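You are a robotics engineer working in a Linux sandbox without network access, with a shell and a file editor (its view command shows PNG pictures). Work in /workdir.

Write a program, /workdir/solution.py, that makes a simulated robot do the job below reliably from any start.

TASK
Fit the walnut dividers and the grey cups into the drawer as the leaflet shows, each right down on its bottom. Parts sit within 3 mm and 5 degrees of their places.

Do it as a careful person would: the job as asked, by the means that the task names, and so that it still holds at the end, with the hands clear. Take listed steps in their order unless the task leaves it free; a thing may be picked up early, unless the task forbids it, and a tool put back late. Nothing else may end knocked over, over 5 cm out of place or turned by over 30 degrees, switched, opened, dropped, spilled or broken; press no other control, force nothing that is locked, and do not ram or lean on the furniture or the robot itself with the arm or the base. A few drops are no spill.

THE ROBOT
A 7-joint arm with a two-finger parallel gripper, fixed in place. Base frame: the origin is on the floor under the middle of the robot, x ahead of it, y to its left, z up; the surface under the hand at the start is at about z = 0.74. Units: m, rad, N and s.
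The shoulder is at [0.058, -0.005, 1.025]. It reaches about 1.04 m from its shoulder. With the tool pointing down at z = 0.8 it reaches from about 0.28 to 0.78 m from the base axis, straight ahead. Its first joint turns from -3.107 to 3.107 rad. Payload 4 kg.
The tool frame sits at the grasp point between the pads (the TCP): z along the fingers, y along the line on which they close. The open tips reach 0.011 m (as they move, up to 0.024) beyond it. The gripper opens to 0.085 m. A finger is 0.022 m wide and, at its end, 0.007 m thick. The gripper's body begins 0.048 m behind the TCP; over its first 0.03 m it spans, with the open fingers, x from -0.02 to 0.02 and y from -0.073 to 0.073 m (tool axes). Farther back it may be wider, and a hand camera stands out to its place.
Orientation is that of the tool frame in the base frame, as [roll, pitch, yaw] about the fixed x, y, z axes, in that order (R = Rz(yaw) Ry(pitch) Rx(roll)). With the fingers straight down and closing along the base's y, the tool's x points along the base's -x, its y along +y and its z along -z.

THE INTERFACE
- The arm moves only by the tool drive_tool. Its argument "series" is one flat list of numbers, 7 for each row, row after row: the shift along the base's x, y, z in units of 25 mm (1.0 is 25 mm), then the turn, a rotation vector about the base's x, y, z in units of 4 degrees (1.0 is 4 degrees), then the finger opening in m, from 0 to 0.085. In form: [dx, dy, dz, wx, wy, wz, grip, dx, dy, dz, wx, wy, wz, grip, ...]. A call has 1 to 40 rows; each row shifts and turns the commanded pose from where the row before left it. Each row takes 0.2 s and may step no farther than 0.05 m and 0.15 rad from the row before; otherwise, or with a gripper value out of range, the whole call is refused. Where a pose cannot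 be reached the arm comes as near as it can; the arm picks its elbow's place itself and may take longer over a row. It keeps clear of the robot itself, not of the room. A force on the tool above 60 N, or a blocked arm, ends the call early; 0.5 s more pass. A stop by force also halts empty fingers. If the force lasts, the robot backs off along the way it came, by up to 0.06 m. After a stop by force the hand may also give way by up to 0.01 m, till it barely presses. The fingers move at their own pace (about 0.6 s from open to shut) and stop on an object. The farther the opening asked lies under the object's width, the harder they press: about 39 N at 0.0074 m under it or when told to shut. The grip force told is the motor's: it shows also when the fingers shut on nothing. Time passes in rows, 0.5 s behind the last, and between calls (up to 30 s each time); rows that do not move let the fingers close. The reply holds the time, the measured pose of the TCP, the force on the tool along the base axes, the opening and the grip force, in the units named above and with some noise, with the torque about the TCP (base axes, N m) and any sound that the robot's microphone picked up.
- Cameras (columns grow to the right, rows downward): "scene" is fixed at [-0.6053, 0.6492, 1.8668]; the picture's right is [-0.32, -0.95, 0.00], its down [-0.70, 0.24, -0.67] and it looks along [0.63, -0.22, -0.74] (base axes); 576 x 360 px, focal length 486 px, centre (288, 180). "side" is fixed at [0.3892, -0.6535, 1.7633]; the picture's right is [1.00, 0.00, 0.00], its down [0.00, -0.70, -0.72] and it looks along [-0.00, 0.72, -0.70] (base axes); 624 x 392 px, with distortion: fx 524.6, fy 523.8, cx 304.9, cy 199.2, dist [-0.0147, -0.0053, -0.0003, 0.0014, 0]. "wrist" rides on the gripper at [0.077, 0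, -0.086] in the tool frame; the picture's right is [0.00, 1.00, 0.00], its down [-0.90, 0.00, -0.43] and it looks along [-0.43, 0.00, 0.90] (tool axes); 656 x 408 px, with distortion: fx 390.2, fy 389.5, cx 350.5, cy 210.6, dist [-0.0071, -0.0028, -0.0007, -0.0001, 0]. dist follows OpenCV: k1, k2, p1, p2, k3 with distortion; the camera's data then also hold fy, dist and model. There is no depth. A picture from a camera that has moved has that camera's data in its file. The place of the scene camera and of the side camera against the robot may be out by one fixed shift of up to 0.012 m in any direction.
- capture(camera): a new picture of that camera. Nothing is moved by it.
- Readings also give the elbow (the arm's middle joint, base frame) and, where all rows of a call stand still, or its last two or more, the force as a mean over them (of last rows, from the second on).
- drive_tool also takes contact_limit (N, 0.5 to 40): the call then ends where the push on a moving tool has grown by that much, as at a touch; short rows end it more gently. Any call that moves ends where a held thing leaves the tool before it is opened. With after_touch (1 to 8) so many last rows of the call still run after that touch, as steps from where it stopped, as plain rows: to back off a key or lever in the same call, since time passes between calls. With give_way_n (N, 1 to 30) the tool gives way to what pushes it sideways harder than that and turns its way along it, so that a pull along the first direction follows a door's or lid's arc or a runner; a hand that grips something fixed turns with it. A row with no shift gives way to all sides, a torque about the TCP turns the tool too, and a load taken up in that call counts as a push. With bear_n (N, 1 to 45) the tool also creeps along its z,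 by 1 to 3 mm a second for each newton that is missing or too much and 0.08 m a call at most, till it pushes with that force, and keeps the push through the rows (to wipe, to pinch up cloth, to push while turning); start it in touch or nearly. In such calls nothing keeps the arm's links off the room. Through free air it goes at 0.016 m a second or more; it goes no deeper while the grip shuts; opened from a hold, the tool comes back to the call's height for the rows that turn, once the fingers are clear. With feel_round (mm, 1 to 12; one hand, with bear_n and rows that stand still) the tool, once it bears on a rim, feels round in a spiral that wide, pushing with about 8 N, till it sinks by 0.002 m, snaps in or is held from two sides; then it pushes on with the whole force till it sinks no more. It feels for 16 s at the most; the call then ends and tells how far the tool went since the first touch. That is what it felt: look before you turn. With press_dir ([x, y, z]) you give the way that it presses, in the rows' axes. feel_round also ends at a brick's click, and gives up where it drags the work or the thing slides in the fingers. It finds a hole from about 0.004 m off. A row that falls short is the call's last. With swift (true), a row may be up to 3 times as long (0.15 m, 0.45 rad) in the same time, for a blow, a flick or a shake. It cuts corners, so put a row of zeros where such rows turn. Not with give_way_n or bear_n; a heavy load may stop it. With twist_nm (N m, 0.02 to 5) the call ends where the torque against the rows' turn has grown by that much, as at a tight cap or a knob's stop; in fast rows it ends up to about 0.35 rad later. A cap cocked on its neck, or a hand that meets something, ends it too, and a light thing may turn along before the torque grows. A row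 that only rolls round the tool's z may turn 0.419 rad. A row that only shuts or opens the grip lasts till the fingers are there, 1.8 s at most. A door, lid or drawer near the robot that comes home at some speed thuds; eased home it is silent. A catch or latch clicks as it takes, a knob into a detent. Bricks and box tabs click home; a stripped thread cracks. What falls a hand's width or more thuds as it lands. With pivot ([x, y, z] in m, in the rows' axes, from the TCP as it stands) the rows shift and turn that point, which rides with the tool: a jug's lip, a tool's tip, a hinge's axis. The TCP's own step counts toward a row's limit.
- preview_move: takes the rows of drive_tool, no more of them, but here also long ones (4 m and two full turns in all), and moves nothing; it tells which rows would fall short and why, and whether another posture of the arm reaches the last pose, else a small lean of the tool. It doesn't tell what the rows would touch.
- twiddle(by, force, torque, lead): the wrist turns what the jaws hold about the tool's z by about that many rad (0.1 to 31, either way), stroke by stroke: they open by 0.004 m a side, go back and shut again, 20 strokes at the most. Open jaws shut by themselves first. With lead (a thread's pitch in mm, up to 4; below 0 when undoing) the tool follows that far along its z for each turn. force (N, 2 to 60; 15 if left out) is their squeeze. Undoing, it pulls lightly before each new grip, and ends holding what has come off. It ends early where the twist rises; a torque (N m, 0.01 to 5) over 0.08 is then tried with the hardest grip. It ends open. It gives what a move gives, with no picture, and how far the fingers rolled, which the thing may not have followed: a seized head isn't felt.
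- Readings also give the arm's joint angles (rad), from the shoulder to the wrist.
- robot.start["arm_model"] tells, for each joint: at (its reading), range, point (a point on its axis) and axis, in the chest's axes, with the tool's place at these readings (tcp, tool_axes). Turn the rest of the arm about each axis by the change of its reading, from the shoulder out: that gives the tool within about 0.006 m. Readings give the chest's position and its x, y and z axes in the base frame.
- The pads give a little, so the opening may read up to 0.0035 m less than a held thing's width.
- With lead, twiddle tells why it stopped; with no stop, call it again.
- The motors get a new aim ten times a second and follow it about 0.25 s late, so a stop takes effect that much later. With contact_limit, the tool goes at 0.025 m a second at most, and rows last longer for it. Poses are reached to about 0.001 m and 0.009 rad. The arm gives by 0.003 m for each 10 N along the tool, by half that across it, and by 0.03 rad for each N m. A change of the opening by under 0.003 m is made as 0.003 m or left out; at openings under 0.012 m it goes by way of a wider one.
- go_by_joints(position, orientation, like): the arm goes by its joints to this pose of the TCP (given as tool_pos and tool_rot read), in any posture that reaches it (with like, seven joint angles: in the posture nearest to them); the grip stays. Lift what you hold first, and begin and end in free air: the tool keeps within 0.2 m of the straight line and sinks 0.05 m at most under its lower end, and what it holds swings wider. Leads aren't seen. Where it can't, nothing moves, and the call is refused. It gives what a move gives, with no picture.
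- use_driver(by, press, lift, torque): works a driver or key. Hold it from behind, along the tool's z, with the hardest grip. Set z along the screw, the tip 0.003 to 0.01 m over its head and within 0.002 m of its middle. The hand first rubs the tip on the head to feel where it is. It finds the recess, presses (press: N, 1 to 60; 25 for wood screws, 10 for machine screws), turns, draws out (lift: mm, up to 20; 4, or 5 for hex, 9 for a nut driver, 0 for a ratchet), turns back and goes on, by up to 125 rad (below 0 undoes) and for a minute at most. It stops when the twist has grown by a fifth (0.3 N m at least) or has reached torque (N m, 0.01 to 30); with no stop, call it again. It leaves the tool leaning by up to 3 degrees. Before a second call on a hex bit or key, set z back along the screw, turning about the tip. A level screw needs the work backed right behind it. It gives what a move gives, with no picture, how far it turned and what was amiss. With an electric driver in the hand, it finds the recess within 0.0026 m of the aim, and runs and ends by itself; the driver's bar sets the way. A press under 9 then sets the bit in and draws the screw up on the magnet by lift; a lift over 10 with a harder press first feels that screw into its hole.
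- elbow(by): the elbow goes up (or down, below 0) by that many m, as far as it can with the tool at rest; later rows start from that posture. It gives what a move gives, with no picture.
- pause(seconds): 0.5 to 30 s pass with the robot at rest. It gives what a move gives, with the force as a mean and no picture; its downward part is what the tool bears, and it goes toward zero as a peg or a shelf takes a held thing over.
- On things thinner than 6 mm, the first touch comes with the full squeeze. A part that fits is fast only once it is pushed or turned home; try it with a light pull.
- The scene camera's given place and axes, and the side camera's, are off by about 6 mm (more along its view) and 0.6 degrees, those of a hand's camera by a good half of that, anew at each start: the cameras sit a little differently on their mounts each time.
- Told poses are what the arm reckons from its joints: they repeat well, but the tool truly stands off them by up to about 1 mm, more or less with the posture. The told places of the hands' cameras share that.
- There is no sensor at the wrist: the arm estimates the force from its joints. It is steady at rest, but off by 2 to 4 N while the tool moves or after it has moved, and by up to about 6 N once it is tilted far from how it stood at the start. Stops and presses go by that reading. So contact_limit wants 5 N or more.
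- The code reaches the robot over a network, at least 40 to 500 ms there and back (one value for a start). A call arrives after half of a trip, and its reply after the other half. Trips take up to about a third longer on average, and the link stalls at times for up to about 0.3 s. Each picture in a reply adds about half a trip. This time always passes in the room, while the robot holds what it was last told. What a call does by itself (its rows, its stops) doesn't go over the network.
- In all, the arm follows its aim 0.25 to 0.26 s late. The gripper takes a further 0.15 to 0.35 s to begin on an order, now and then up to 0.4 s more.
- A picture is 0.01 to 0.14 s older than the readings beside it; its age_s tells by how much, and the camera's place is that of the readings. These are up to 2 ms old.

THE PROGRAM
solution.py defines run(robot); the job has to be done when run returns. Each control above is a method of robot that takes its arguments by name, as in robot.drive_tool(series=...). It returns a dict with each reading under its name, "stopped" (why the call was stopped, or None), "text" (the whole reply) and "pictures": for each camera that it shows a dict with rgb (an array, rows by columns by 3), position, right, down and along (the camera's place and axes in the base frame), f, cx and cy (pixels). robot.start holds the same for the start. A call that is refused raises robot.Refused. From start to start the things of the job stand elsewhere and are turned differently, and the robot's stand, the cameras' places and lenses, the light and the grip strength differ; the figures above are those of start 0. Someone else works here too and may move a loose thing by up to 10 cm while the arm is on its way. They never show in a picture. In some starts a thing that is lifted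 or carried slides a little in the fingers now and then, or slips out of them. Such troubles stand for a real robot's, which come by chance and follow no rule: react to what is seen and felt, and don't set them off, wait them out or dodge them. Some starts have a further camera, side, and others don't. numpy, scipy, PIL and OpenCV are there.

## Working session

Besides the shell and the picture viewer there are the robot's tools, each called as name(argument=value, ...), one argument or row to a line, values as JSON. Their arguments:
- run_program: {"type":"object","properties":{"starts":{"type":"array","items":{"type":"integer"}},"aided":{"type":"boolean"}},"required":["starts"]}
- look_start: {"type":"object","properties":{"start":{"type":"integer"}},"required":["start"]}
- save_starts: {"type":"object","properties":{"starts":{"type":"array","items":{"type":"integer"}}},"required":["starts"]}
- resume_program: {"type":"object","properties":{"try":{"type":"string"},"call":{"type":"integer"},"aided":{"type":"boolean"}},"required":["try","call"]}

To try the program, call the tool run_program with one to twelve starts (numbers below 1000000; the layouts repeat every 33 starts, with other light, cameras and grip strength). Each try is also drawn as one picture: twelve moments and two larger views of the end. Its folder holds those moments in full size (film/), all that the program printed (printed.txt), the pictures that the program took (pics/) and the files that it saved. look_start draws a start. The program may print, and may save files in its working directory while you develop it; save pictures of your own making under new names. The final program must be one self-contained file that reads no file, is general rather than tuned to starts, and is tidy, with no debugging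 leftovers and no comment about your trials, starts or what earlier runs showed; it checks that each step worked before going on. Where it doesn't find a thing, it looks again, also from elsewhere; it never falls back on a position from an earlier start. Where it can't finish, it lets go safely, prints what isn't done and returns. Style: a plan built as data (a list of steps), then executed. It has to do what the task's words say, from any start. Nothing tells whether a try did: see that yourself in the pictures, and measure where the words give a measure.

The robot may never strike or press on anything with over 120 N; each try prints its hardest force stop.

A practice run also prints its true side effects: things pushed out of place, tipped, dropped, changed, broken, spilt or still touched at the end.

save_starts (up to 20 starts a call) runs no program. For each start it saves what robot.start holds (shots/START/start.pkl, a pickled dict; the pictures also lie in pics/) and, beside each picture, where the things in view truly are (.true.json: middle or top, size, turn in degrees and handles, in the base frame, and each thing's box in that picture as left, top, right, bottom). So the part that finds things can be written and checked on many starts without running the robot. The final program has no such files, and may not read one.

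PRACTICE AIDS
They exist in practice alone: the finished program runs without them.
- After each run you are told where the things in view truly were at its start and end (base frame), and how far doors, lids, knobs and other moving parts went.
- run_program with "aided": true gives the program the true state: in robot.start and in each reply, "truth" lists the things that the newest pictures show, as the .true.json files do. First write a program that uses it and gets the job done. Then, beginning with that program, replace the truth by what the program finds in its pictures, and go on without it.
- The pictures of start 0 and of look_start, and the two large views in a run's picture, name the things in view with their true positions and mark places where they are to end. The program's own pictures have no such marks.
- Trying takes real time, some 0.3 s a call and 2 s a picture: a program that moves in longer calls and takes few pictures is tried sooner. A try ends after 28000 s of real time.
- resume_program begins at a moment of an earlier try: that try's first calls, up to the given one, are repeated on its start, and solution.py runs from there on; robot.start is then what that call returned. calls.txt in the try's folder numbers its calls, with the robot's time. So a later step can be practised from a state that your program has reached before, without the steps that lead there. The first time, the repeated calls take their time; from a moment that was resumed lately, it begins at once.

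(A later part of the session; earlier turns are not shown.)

```bash
cd /workdir; cat src/p1_model.py; cat dev/t66.py; cat dev/strip.py; cat dev/build.py
```

```text
"""Fits the walnut dividers and the grey cups into the drawer, as the leaflet shows.

Poses are 4 x 4 matrices in the base frame. The drawer's frame lies on the table under the middle
of its hollow, with x toward the walnut front. A part's frame lies in the middle of its bottom,
with x along its length and y across the two faces that the fingers take.
"""
import re
from collections import namedtuple
from contextlib import suppress
from copy import copy

import cv2
import numpy as np
from numpy.linalg import inv, norm
from scipy.ndimage import binary_closing, gaussian_filter, label, map_coordinates, minimum_filter
from scipy.optimize import least_squares
from scipy.spatial import cKDTree
from scipy.spatial.transform import Rotation

MM = 0.001
DEG = np.pi / 180
RANDOM = np.random.default_rng(0)

# ---------------------------------------------------------------------------------- the plan

Step = namedtuple("Step", "panel kind x y turn")    # place in the drawer: mm, mm, degrees

PLAN = [
    Step(2, "long divider", 0, 34.5, 0),
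    Step(2, "long divider", 0, -34.5, 0),
    Step(3, "crossbar", 132, 0, 90),
    Step(3, "crossbar", 66, 0, 90),
    Step(4, "short divider", 0, 0, 90),
    Step(4, "short divider", -132, 0, 90),
    Step(4, "short divider", -66, -69, 90),
    Step(5, "short divider", 0, 69, 90),
    Step(5, "short divider", -66, 69, 90),
    Step(5, "short divider", -132, 69, 90),
    Step(6, "cup", 99, -69, 0),
    Step(6, "cup", 99, 69, 0),
    Step(6, "cup", 165, 0, 0),
]


# ------------------------------------------------------------------------------------- poses

def pose(x=0.0, y=0.0, z=0.0, yaw=0.0):
    return twist([x, y, z, 0, 0, yaw])


def twist(six):
    """The pose with this shift and this rotation vector."""
    T = np.eye(4)
    T[:3, :3] = Rotation.from_rotvec(six[3:]).as_matrix()
    T[:3, 3] = six[:3]
    return T


def untwist(T):
    return np.r_[T[:3, 3], Rotation.from_matrix(T[:3, :3]).as_rotvec()]


def pitched(angle):
    return twist([0, 0, 0, 0, angle, 0])


def rolled(angle):
    return twist([0, 0, 0, angle, 0, 0])


def about(pivot, change):
    """The motion that is this change in the pivot's frame."""
    return pivot @ change @ inv(pivot)


def raised(T, height):
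    return pose(z=height) @ T


def carry(T, points):
    return np.asarray(points, float) @ T[:3, :3].T + T[:3, 3]


def yaw_of(T):
    return np.arctan2(T[1, 0], T[0, 0])


def levelled(T, z):
    return pose(*T[:2, 3], z, yaw_of(T))


def wrap(angle, period=2 * np.pi):
    return (angle + period / 2) % period - period / 2


def lattice(*axes):
    """All combinations of the given coordinates, one point a row."""
    return np.stack(np.meshgrid(*axes, indexing="ij"), -1).reshape(-1, len(axes))


# ------------------------------------------------------------------------------------ shapes

class Solid:
    """A body of boxes less cut-outs, each given as x0, x1, y0, y1, z0, z1 in mm."""

    def __init__(self, boxes, cuts=()):
        boxes, cuts = (np.array(b, float).reshape(-1, 3, 2) * MM for b in (boxes, cuts))
        self.bounds = np.c_[boxes[:, :, 0].min(0), boxes[:, :, 1].max(0)]
        self.middle, self.size = self.bounds.mean(1), np.ptp(self.bounds, axis=1)
        planes = [np.unique(np.concatenate([boxes, cuts])[:, k].round(7)) for k in range(3)]
        middles = lattice(*[(p[1:] + p[:-1]) / 2 for p in planes])[:, None]
        within = [((middles > b[..., 0]) & (middles < b[..., 1])).all(2).any(1) for b in (boxes, cuts)]
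        filled = (within[0] & ~within[1]).reshape([len(p) - 1 for p in planes])
        self.edges = np.array(list(self._edges(filled, planes)))
        self.boxes = np.array(list(self._boxes(filled, planes)))
        self.rim = self.edge_points(np.full(len(self.edges), 8))[0]

    @staticmethod
    def _edges(filled, planes):
        """Grid lines with one or three filled cells round them."""
        for k in range(3):
            i, j = [a for a in range(3) if a != k]
            cells = np.pad(filled, 1).astype(int).transpose(i, j, k)
            around = [cells[:-1, :-1], cells[1:, :-1], cells[:-1, 1:], cells[1:, 1:]]
            pattern = sum(c << n for n, c in enumerate(around)) * (sum(around) % 2)
            for a, b in np.argwhere(pattern.any(2)):
                changes = np.flatnonzero(np.diff(pattern[a, b]))
                for first, last in zip(changes, changes[1:]):
                    if pattern[a, b, first + 1]:
                        edge = np.zeros((2, 3))
                        edge[:, i], edge[:, j], edge[:, k] = planes[i][a], planes[j][b], planes[k][[first, last]]
                        yield edge

    @staticmethod
    def _boxes(filled, planes):
        """Large boxes that together cover the filled cells."""
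        left = filled.copy()
        while left.any():
            low = np.argwhere(left)[0]
            high = low + 1
            for k in (2, 1, 0):
                step = np.eye(3, dtype=int)[k]
                while high[k] < filled.shape[k] and filled[tuple(map(slice, low, high + step))].all():
                    high += step
            left[tuple(map(slice, low, high))] = False
            yield [planes[k][[low[k], high[k]]] for k in range(3)]

    def joined(self, other, T):
        """This body together with another that stands square to it."""
        both = copy(self)
        both.edges = np.r_[self.edges, carry(T, other.edges)]
        both.boxes = np.r_[self.boxes, np.sort(carry(T, other.boxes.transpose(0, 2, 1)).transpose(0, 2, 1))]
        return both

    def turnings(self, group):
        """The turns about the body's middle that make up a symmetry group."""
        return np.array([about(pose(*self.middle), twist(np.r_[0, 0, 0, turn]))
                         for turn in Rotation.create_group(group).as_rotvec()])

    def surface(self, T, way):
        """Where a line that runs this way through the middle of the body at this pose enters its bounds."""
        return carry(T, self.middle) - way / max(2 * abs(way @ T[:3, :3]) / self.size)

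    def edge_points(self, counts):
        """So many points on each edge, with their edge's direction and number."""
        spans = self.edges[:, 1] - self.edges[:, 0]
        edge = np.repeat(np.arange(len(counts)), counts)
        share = (np.arange(len(edge)) - (np.cumsum(counts) - counts)[edge] + 1) / (counts[edge] + 1)
        spans = spans[edge]
        return self.edges[edge, 0] + share[:, None] * spans, spans / norm(spans, axis=1)[:, None], edge

    def entry(self, eye, rays):
        """At what multiple of its length each ray from the eye first meets the body."""
        rays = np.where(abs(rays) < 1e-9, 1e-9, rays)
        first = np.full(len(rays), np.inf)
        for box in self.boxes:
            low, high = (box[:, 0] - eye) / rays, (box[:, 1] - eye) / rays
            enter, leave = np.minimum(low, high).max(1), np.maximum(low, high).min(1)
            first = np.where((enter < leave) & (leave > 0), np.minimum(first, enter), first)
        return first

    def hides(self, eye, points):
        return self.entry(eye, points - eye) < 1 - 0.2 * MM / norm(points - eye, axis=1)

    def distance(self, points):
        """From the nearest of the points to the body."""
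        outside = np.maximum(self.boxes[:, :, 0] - points[:, None], points[:, None] - self.boxes[:, :, 1])
        return norm(np.maximum(outside, 0), axis=2).min()


TABLE_Z = 0.74
TABLE = Solid([(-900, 900, -600, 600, -40, 0)])
LEAFLET = Solid([(-213, 213, -3, 20, 0, 300)])
FLOOR, WALL, FRONT = 8.5 * MM, 68 * MM, 92 * MM       # heights on the drawer
PLATE = 44 * MM                                     # height of a divider
BOARD = Solid([(206.7, 225.4, -123.1, 123.1, 0, 91.9)])    # the walnut front
DRAWER = Solid(
    [(-206.7, 206.7, -110.8, 110.8, 0, 68), BOARD.bounds.ravel() / MM],
    [(-195.1, 195.1, -99.1, 99.1, 8.5, 69)]
    + [(x - 3.75, x + 3.75, -102, 102, 8.5, 69) for x in (-132, -66, 0, 66, 132)]
    + [(-198.1, 198.1, y - 5.25, y + 5.25, 8.5, 69) for y in (-34.5, 34.5)])

# turns: the turns about z, in degrees, that leave the part looking the same
# foot: its height over the table while it waits; bites: how deep the fingers may take it, in mm
# match: the share of its edges that a picture has to show
Kind = namedtuple("Kind", "solid turns foot bites match", defaults=[0.62])
KINDS = {
    "long divider": Kind(
        Solid([(-197.25, 197.25, -4.5, 4.5, 0, 44)],
              [(x - 3.75, x + 3.75, -5, 5, 22, 45) for x in (66, 132)]
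              + [(x - 3.75, x + 3.75, y, y + 4, -1, 45) for x in (-132, -66, 0) for y in (-5.5, 1.5)]),
        turns=(0,), foot=8 * MM, bites=(25, 18)),
    "crossbar": Kind(
        Solid([(-101.25, 101.25, -3, 3, 0, 44)], [(x - 5.25, x + 5.25, -4, 4, -1, 22) for x in (-34.5, 34.5)]),
        turns=(0, 180), foot=8 * MM, bites=(25, 18, 13, 9)),
    "short divider": Kind(
        Solid([(-32.25, 32.25, -3, 3, 0, 44)]),
        turns=(0, 180), foot=8 * MM, bites=(25, 18, 13, 9)),
    "cup": Kind(
        Solid([(-28.4, 28.4, -28.4, 28.4, 0, 58)], [(-26, 26, -26, 26, 3, 59)]),
        turns=(0, 90, 180, 270), foot=0, bites=(24, 18, 13), match=0.42),
}
Part = namedtuple("Part", "kind pose")
Block = namedtuple("Block", "solid slots count")


def slotted(x, y, slots, width, count):
    cuts = [(-x - 1, x + 1, slot - width / 2, slot + width / 2, 8, 23) for slot in slots]
    return Block(Solid([(-x, x, -y, y, 0, 22)], cuts), [pose(0, slot * MM, 8 * MM) for slot in slots], count)


BLOCKS = {                                          # in which the dividers wait
    "long divider": slotted(80, 36, (-20, 20), 10.5, 1),
    "short divider": slotted(25, 65, (-45, 0, 45), 7.5, 2),
    "crossbar": slotted(24, 38, (-21, 21), 7.5, 1),
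}


def shapes(parts, catalogue=KINDS):
    return [(catalogue[part.kind].solid, part.pose) for part in parts]


def gap(points, bodies):
    return min(solid.distance(carry(inv(T), points)) for solid, T in bodies)


SHOULDER = np.array([0.06, 0.0, 1.025])
UPPER_ARM, FOREARM = 0.421, 0.314
WRIST = (0, 0, -0.3095)                              # in the tool frame
FINGERS_DOWN = rolled(np.pi)                         # the camera is on the side of +x
WIDE_OPEN = 0.085


def tip_reach(opening):
    """How far the finger tips stand out beyond the TCP."""
    return np.interp(opening, [0, 0.02, 0.04, 0.057, 0.07, 0.085], [24, 23.5, 22, 19, 16, 11]) * MM


def finger_boxes(opening):
    """Boxes round the pad, the link and the knuckle of each finger, in the tool frame."""
    y, z = opening / 2 / MM, tip_reach(opening) / MM
    one = np.array([(-11, 11, y, y + 7, z - 38, z), (-9, 9, y, y + 13, z - 50, z - 8),
                    (-14, 14, y, y + 22, z - 62, z - 44), (-14, 14, y + 15, y + 38, z - 80, z - 47)])
    other = one[:, [0, 1, 3, 2, 4, 5]] * (1, 1, -1, -1, 1, 1)
    return np.r_[one, other].reshape(-1, 3, 2) * MM


def hand_points(opening):
    """Points all over the outside of the fingers, the gripper's body and the camera, in the tool frame."""
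    y, z = opening / 2 / MM, tip_reach(opening) / MM
    side = np.array([(11, y, z), (11, y + 7, z), (11, y + 8, z - 20), (13, y + 14, z - 37), (14, y + 29, z - 45),
                     (14, 58 + 0.35 * y, z - 82), (38, 62 + 0.25 * y, -100), (45, 45, -170)])
    side = np.concatenate([np.linspace(a, b, 6, endpoint=False) for a, b in zip(side, side[1:])])
    fingers = (side * lattice((-1, 0, 1), (-1, 1), (1,))[:, None]).reshape(-1, 3)
    palm = lattice((-20, 20), np.linspace(-y - 10, y + 10, 5), np.linspace(z - 42, -80, 7))
    body = lattice((-38, 38), (-22, 0, 22), np.arange(-330, -80, 15))
    camera = np.r_[lattice(np.arange(45, 101, 11), np.linspace(-35, 35, 7), [-72]),
                   lattice([100], (-35, 0, 35), (-100, -130))]
    return np.r_[fingers, palm, body, camera] * MM
from t30 import *
sol.note=lambda *a: out.extend(a[1]) if a[0]=='leaflet' else None
for d in sorted(sum((glob.glob('/workdir/runs/%s*'%a) for a in sys.argv[1:]),[])):
    M=pickle.load(open(d+'/marks.pkl','rb')); D=M[0][1]['drawer']; ps=marks_in(d,'survey')[:5]
    vs=views(d,M[0][2]['mount'],{p-k for p in ps for k in range(9)}); res=[]
    for p in ps:
        out=[]; spot_leaflet(vs[p-9:p],D); res.append('%.2f@%.0f,%.0f'%(out[0][0],*out[0][1][:2]) if out else '-')
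    print(d.split('/')[-1],' '.join(res),flush=True)
# builds the clean file: strip.py [out]
import ast,glob,sys,re
src=''.join(open(f).read() for f in sorted(glob.glob('/workdir/src/p[0-9]_*.py')))
lines=src.split('\n'); drop=set()
for n in ast.walk(ast.parse(src)):
    if isinstance(n,ast.Expr) and isinstance(n.value,ast.Call) and getattr(n.value.func,'id','') in('note','mark'):
        drop|=set(range(n.lineno-1,n.end_lineno))
src='\n'.join(l for i,l in enumerate(lines) if i not in drop)
src=src.replace('U = np.repeat([MM, DEG], 3)\n\n\n','')
for a,b in [('met = not arm.drive(','arm.drive('),('free = self.arm.drive(rows, contact_limit=GENTLE)','self.arm.drive(rows, contact_limit=GENTLE)'),('free = self.arm.line(self.at(below - self.depth), 1.5','self.arm.line(self.at(below - self.depth), 1.5')]:
    src=src.replace(a,b)
tree=ast.parse(src)
# unused locals, unused globals, unknown names
import builtins,symtable
for f in ast.walk(tree):
    if isinstance(f,ast.FunctionDef):
        st={n.id for n in ast.walk(f) if isinstance(n,ast.Name) and isinstance(n.ctx,ast.Store)}|{a.arg for a in f.args.args}
        ld={n.id for n in ast.walk(f) if isinstance(n,ast.Name) and isinstance(n.ctx,ast.Load)}
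        if st-ld-{'_','self'}: print('unused in',f.name,st-ld-{'_','self'})
words=re.findall(r'\w+',src)
from collections import Counter
c=Counter(words); top=symtable.symtable(src,'x','exec')
names={s.get_name() for s in top.get_symbols() if s.is_assigned() or s.is_imported()}
print('used once:',[n for n in names|{f.name for f in ast.walk(tree) if isinstance(f,ast.FunctionDef)} if c[n]<2])
def walk(t):
    for s in t.get_symbols():
        if s.is_global() and s.get_name() not in names and not hasattr(builtins,s.get_name()): print('UNKNOWN',s.get_name())
    for k in t.get_children(): walk(k)
walk(top)
print('lines',src.count('\n'),'longest',max(map(len,src.split('\n'))),'over 125:',sum(len(l)>125 for l in src.split('\n')))
open(sys.argv[1] if len(sys.argv)>1 else '/workdir/dev/clean.py','w').write(src)
import sys,glob
src=''.join(open(f).read() for f in sorted(glob.glob('/workdir/src/p[0-9]_*.py')))
open('/workdir/dev/sol.py','w').write(src)
if len(sys.argv)>1:
    extra=''.join(open('/workdir/dev/'+f).read() for f in sys.argv[1:] if f!='final')
    open('/workdir/solution.py','w').write(src+extra)
```

```bash
cd /workdir; sed -n 228,500p src/p4_job.py
```

```text
        self.held = self.seen = held        # in the tool frame: as reckoned, and as the last picture had it
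        self.slid = 0.0

    def tips(self):
        return pose(*carry(inv(self.seen), (0, 0, 0.02)))

    def moved(self, T, change):
        return T @ about(self.tips(), change)

    def compare(self, view, motions, others=()):
        """Which of these motions since the last picture fits this one best: its match, and its shift and turn."""
        (doubt, starts), guess, pivot = motions, view.tool @ self.seen, self.tips()
        fits = [fit([view], self.solid, guess, doubt, others, (7, 5, 3, 2, 2), self.moved(guess, start), pivot)
                for start in starts]
        found = max(fits, key=lambda f: f.match + 0.05 * (f is fits[0]))
        return found.match, untwist(inv(guess @ pivot) @ found.pose @ pivot)

    def slide(self, depth):
        self.slid += depth
        self.held = self.held @ pose(z=-depth)

    def check(self, view):
        """Takes in a slide or a grasp off centre. Tells how far beside the middle of the fingers the part appears."""
        (match, change), (rival, shift) = (self.compare(view, m) for m in (self.SLIDES, self.SHIFTS))
        along = shift[0] * (rival > match + 0.1)
        if along:
            self.held, self.seen, self.home = (T @ pose(along) for T in (self.held, self.seen, self.home))
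            match, change = self.compare(view, self.SLIDES)
        note("   hand", match, change / U, "SHIFT %.1f" % (along / MM) if along else "")
        if match < 0.75 * KINDS[self.kind].match or change[2] > 4 * MM or abs(along) > 6 * MM:
            raise Trouble(f"the {self.kind} does not sit in the fingers as it was taken")
        self.held = self.moved(self.held, pose(yaw=change[5]))
        if change[2] < -3 * MM:
            self.slide(-change[2] - 0.7 * MM)
        self.seen = self.moved(self.seen, twist(change))
        aside = self.seen[1, 3] - self.held[1, 3]
        self.seen = pose(y=-aside) @ self.seen
        return aside

    def settle(self, view):
        """Takes in how the part has moved since a grasp of any sort."""
        _, across, ahead = self.grasp.grip[:3, :3].T
        if width_of(self.kind, self.grasp.grip) < 0.02 and ahead[2] < -0.5:
            depth = -self.compare(view, self.SLIDES)[1][2]
            return self.slide(depth * (depth > 3 * MM))
        starts = [twist(np.r_[ahead * depth * MM, across * angle * DEG])
                  for depth, angle in lattice((0, 6, 12), (0, -10, 10))]
        match, change = self.compare(view, ((3, 3, 3, 5, 5, 5), starts))
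        note("   settle", match, change / U)
        if match > 0.6:
            self.held = self.seen = self.moved(self.seen, twist(change))

    def follow(self, view, others):
        """Takes in a slide or a swivel since the last picture."""
        (match, swivel), (rival, slide) = (self.compare(view, m, others) for m in (self.SWIVELS, self.SLIDES))
        note("   follow", match, swivel[4] / DEG, rival, slide[2] / MM)
        if slide[2] < -2 * MM and rival > match - 0.03 and (rival > match + 0.05 or abs(swivel[4]) > 1.5 * DEG):
            self.slide(-slide[2])
            self.seen = self.moved(self.seen, twist(slide))
            if rival < match + 0.05:
                raise Trouble(f"the {self.kind} has moved in the fingers")
        else:
            self.held = self.moved(self.held, pitched(swivel[4]))
            self.seen = self.moved(self.seen, twist(swivel))


GENTLE = 7                  # N
# Where to try next if a part does not go in: mm away from the end that was held up, and mm across.
OFFSETS = [(0, 0), (0.7, 0), (0.3, 0.8), (0.3, -0.8), (1.5, 0), (0.7, 1.5), (0.7, -1.5)]
RUB = [(0, 0), (1, 0), (1, 1), (0, 1), (-1, 1), (-1, 0), (-1, -1), (0, -1), (1, -1), (0, 0),
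       (-1, 1), (-1, -1), (0, 0), (1, 1), (0, 0)]


def ledges(step):
    """The heights of a part's bottom at which it has to slip into grooves, notches or a cell."""
    if step.kind == "long divider":
        return [WALL]
    if step.kind == "crossbar":
        return [WALL, FLOOR + PLATE / 2]
    return [WALL, FLOOR + PLATE] if step.y or step.kind == "cup" else [FLOOR + PLATE]


class Insertion:
    """Lowers the part in hand into its place, ledge by ledge."""

    def __init__(self, job, step):
        self.job, self.arm, self.load = job, job.arm, job.load
        self.seat, self.ledges = inv(job.drawer) @ job.load.grasp.goal, ledges(step)
        self.margin = 4 * MM + self.load.half * DEG         # above a ledge, the part is clear of it
        self.depth = 3 * MM + self.load.half * 3 * DEG      # below it, an end that is held up shows
        self.inward = -np.sign(step.y) * self.seat[1, :2] * (step.kind == "short divider")
        self.shift = np.zeros(2)
        self.steer_by_load()

    def steer_by_load(self):
        self.unslid = self.load.held @ pose(z=self.load.slid)

    def at(self, height, aside=(0, 0), yaw=0):
        """The tool's pose that has the part's bottom at this height over the table."""
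        part = pose(*(self.shift + aside), height - FLOOR + self.load.slid, yaw)
        return self.job.drawer @ self.seat @ part @ inv(self.unslid)

    def offset(self):
        return untwist(inv(self.job.drawer @ self.seat) @ self.arm.tool @ self.load.held)

    def ends(self):
        bottom = [(-self.load.half, 0, 0), (self.load.half, 0, 0)]
        return carry(inv(self.job.drawer) @ self.arm.tool @ self.load.held, bottom)[:, 2]

    def height(self):
        return self.ends().mean()

    def see_drawer(self, view):
        """Corrects the drawer's pose by a picture. Gives the match."""
        found = fit([view], self.job.filled, self.job.drawer, (2, 2, 0.5, 0.05, 0.05, 0.3),
                    [(self.load.solid, view.tool @ self.load.seen)], pivot=pose(*self.seat[:2, 3], WALL))
        note("   drawer", found.match, untwist(inv(self.job.drawer @ self.seat) @ found.pose @ self.seat) / U, "ends", self.ends() / MM, true_part(self.arm.tool @ self.load.held))
        if found.match > 0.55:
            self.job.drawer = found.pose
        return found.match

    def approach(self):
        for _ in range(3):
            self.arm.travel(self.at(FRONT + self.margin + 2 * MM), CARRY)
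            view = self.arm.look()
            self.arm.mount = pose(y=-self.load.check(view)) @ self.arm.mount
            view.camera = view.tool @ self.arm.mount
            if self.see_drawer(view) > 0.55:
                return
            self.job.find_drawer()
        raise Trouble("the drawer is not where it was")

    def line_up(self, height):
        """Over the place. The wrist ignores small turns, so it is brought to its heading by larger ones."""
        self.steer_by_load()
        self.arm.glide(self.arm.rows_to(self.at(height), 0.015))
        self.arm.anchor()
        for kick in (1.2, -1.5, 1.8, -2.1, 2.4, -2.7):
            note("   settle", self.offset() / U)
            if abs(self.offset()[5]) * self.load.half < 0.4 * MM:
                break
            self.arm.glide([self.at(height, yaw=kick * DEG), self.at(height)])

    def push(self, ledge, below):
        """Down past a ledge. Once one end is in, a long part swings a little so that the other finds its groove."""
        start = min(ledge + self.margin, self.height())
        rows = self.arm.rows_to(self.at(start), 5 * MM)
        rows += [self.at(height) for height in np.arange(start, below - 3 * MM, -1.5 * MM)[1:]]
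        for n, height in enumerate(np.arange(below - 4 * MM, below - self.depth, -MM)):
            rows.append(self.at(height, yaw=(1, 0, -1, 0)[n % 4] * DEG * (self.load.half > 0.05)))
        free = self.arm.drive(rows + [self.at(below - self.depth)], contact_limit=GENTLE)
        note("  push", ledge / MM, self.shift / MM, free, self.offset() / U, self.arm.force)
        if not free and ledge != self.ledges[0]:
            pressed = self.height() - 3 * MM
            self.arm.drive([self.at(pressed, 1.5 * MM * np.array(aside)) for aside in RUB])
            note("  rub", pressed / MM, self.offset() / U, self.arm.force)
            if self.height() < pressed + MM:
                free = self.arm.line(self.at(below - self.depth), 1.5 * MM, contact_limit=GENTLE)
                note("  push on", free, self.offset() / U, self.arm.force)

    def clear(self, ledge):
        """Gets both ends past a ledge. A picture may make too much of a slide, so a slid part goes deeper."""
        first, held_up = ledge == self.ledges[0], 0
        base = 0.6 * MM * self.inward if first else self.shift
        for away, across in OFFSETS:
            self.shift = base + np.array([-held_up * away, across]) * MM
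            if first:
                self.line_up(ledge + self.margin)
            below = ledge - min(self.load.slid, 4 * MM)
            self.push(ledge, below)
            view = self.arm.look()
            self.load.follow(view, [(self.job.filled, self.job.drawer)])
            if self.see_drawer(view) < 0.4:
                raise Trouble("the drawer has been moved")
            if self.ends().max() < below - self.depth / 2 - 0.5 * MM:
                self.shift = self.shift - 0.6 * MM * self.inward * first
                return
            slope = np.diff(self.ends())[0]
            held_up = np.sign(slope) * (abs(slope) > self.depth / 2)
            swivel = abs(untwist(inv(self.unslid) @ self.load.held)[4])
            note("  FAILED", ledge / MM, "swivel", swivel / DEG, "held up", held_up)
            if first:
                self.arm.line(raised(self.arm.aim, ledge + self.margin - self.ends().min()), 6 * MM)
            elif swivel > 4 * DEG:
                break
            else:
                self.arm.line(raised(self.arm.aim, 4 * MM))
        raise Trouble(f"the {self.load.kind} does not go in")

    def sink(self):
        """Down till the part meets the floor, or as far as the fingers may go."""
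        lowest = FLOOR - self.load.slid + (self.load.grasp.spare or -3 * MM)
        rows = self.arm.rows_to(self.at(min(FLOOR + 16 * MM, self.height())), 4 * MM)
        rows += [self.at(height) for height in np.arange(lowest, min(FLOOR + 16 * MM, self.height()), 1.5 * MM)[::-1]]
        free = self.arm.drive(rows, contact_limit=GENTLE)
        note("  sink", self.shift / MM, free, self.offset() / U, self.arm.force)

    def run(self):
        self.approach()
        for ledge in self.ledges:
            self.clear(ledge)
        self.sink()


# ----------------------------------------------------------------------------------- the job

STRAIGHT_DOWN = 17 * DEG    # the tool's tilt at which the camera looks straight down
SURVEY = [(-0.28, -0.06), (-0.45, -0.06), (-0.45, 0.18), (-0.3, 0.18), (-0.08, 0.18), (0.16, 0.18),
          (0.38, 0.18), (0.42, -0.06), (0.26, -0.06)]
OUTSKIRTS = [(0.45, 0.28), (-0.48, 0.26)]
# Where along its half length a part is pressed till it is right down, and with how many N.
PRESSES = [(0, GENTLE), (0, 15), (0.5, 15), (-0.5, 15), (0, 15), (0.8, 20), (-0.8, 20), (0, 20)]


class Job:
    def __init__(self, robot):
        self.robot, self.arm = robot, Arm(robot)
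        self.drawer, self.filled, self.done = None, DRAWER, []
        self.parts, self.blocks = [], []                # what stands on the table
        self.leaflet = []
        self.first_blocks = []                          # where the blocks stood before one was shoved aside
        self.tried = []                                 # the tool's poses in this step's tries at righting a part
        self.load = self.fallen = self.doubted = None
        self.surveys, self.fresh = 0, False             # fresh: whether the table was surveyed in this step

    def bodies(self, blocks=True):
        loose = self.parts + [self.fallen] * (self.fallen is not None)
        fixed = [(self.filled, self.drawer), (TABLE, self.drawer)] + self.leaflet
        return fixed + shapes(loose) + shapes(self.blocks * blocks, BLOCKS)

    def wanted(self, kind):
        return sum(step.kind == kind for step in PLAN[len(self.done):])

    def grasp_for_seating(self, step, parts, bodies):
        return choose_grasp((grasp for part in parts for grasp in seating_grasps(step, part, self.drawer)), bodies)

    def grasp_for_righting(self, step, part):
        """A grasp that brings the part nearer to being seated. One that was tried before counts as worse."""
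        bodies, thickness = self.bodies(), KINDS[part.kind].solid.size[1]
        others = apart_from(bodies, part)
        places = free_spots(self.drawer, others) if part.kind == "cup" else [
            block.pose @ slot for block in self.blocks for slot in BLOCKS[block.kind].slots
            if KINDS[block.kind].solid.size[1] == thickness]
        places = [T for T in places if self.grasp_for_seating(step, [Part(part.kind, T)], others)]

        def weighed(grasp):
            repeats = sum(norm((grasp.part.pose @ grasp.grip - tool) * (1, 1, 1, 20)) < 0.3 for tool in self.tried)
            return grasp._replace(cost=grasp.cost + repeats)

        grasp = choose_grasp(map(weighed, righting_grasps(part, places, self.drawer, bodies)), bodies)
        note("RIGHT", len(places), grasp and (grasp.cost, width_of(grasp.part.kind, grasp.grip) / MM, (grasp.part.pose @ grasp.grip)[:3, 2], (grasp.goal @ grasp.grip)[:3, 2], carry(inv(self.drawer), grasp.goal[:3, 3]) / MM))
        if grasp:
            self.tried.append(grasp.part.pose @ grasp.grip)
        return grasp

    def look_at(self, frame, x, y, distance, facing=90, tilt=STRAIGHT_DOWN):
        """A picture of the point x, y of a frame on the table."""
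        like = pose(yaw=yaw_of(frame) + facing * DEG) @ pitched(-tilt) @ FINGERS_DOWN
        return self.arm.look_from(self.arm.viewpoint(carry(frame, [x, y, 0.05]), distance, like))

    def places_to_look(self):
        """Where the drawer was last, where the scene camera has it, and then all round the robot's front."""
        if self.drawer is not None:
            yield self.drawer
        spotted = spot_drawer([View(self.robot.capture(camera="scene")["pictures"]["scene"])])
        if spotted is not None:
            yield spotted
        for side in np.array([30, 0, 60, -30]) * DEG:
            yield pose(z=TABLE_Z, yaw=side) @ pose(0.5, yaw=-np.pi / 2)

    def find_drawer(self):
        """Gets a good picture of the drawer from right above it."""
        for rough in self.places_to_look():
```

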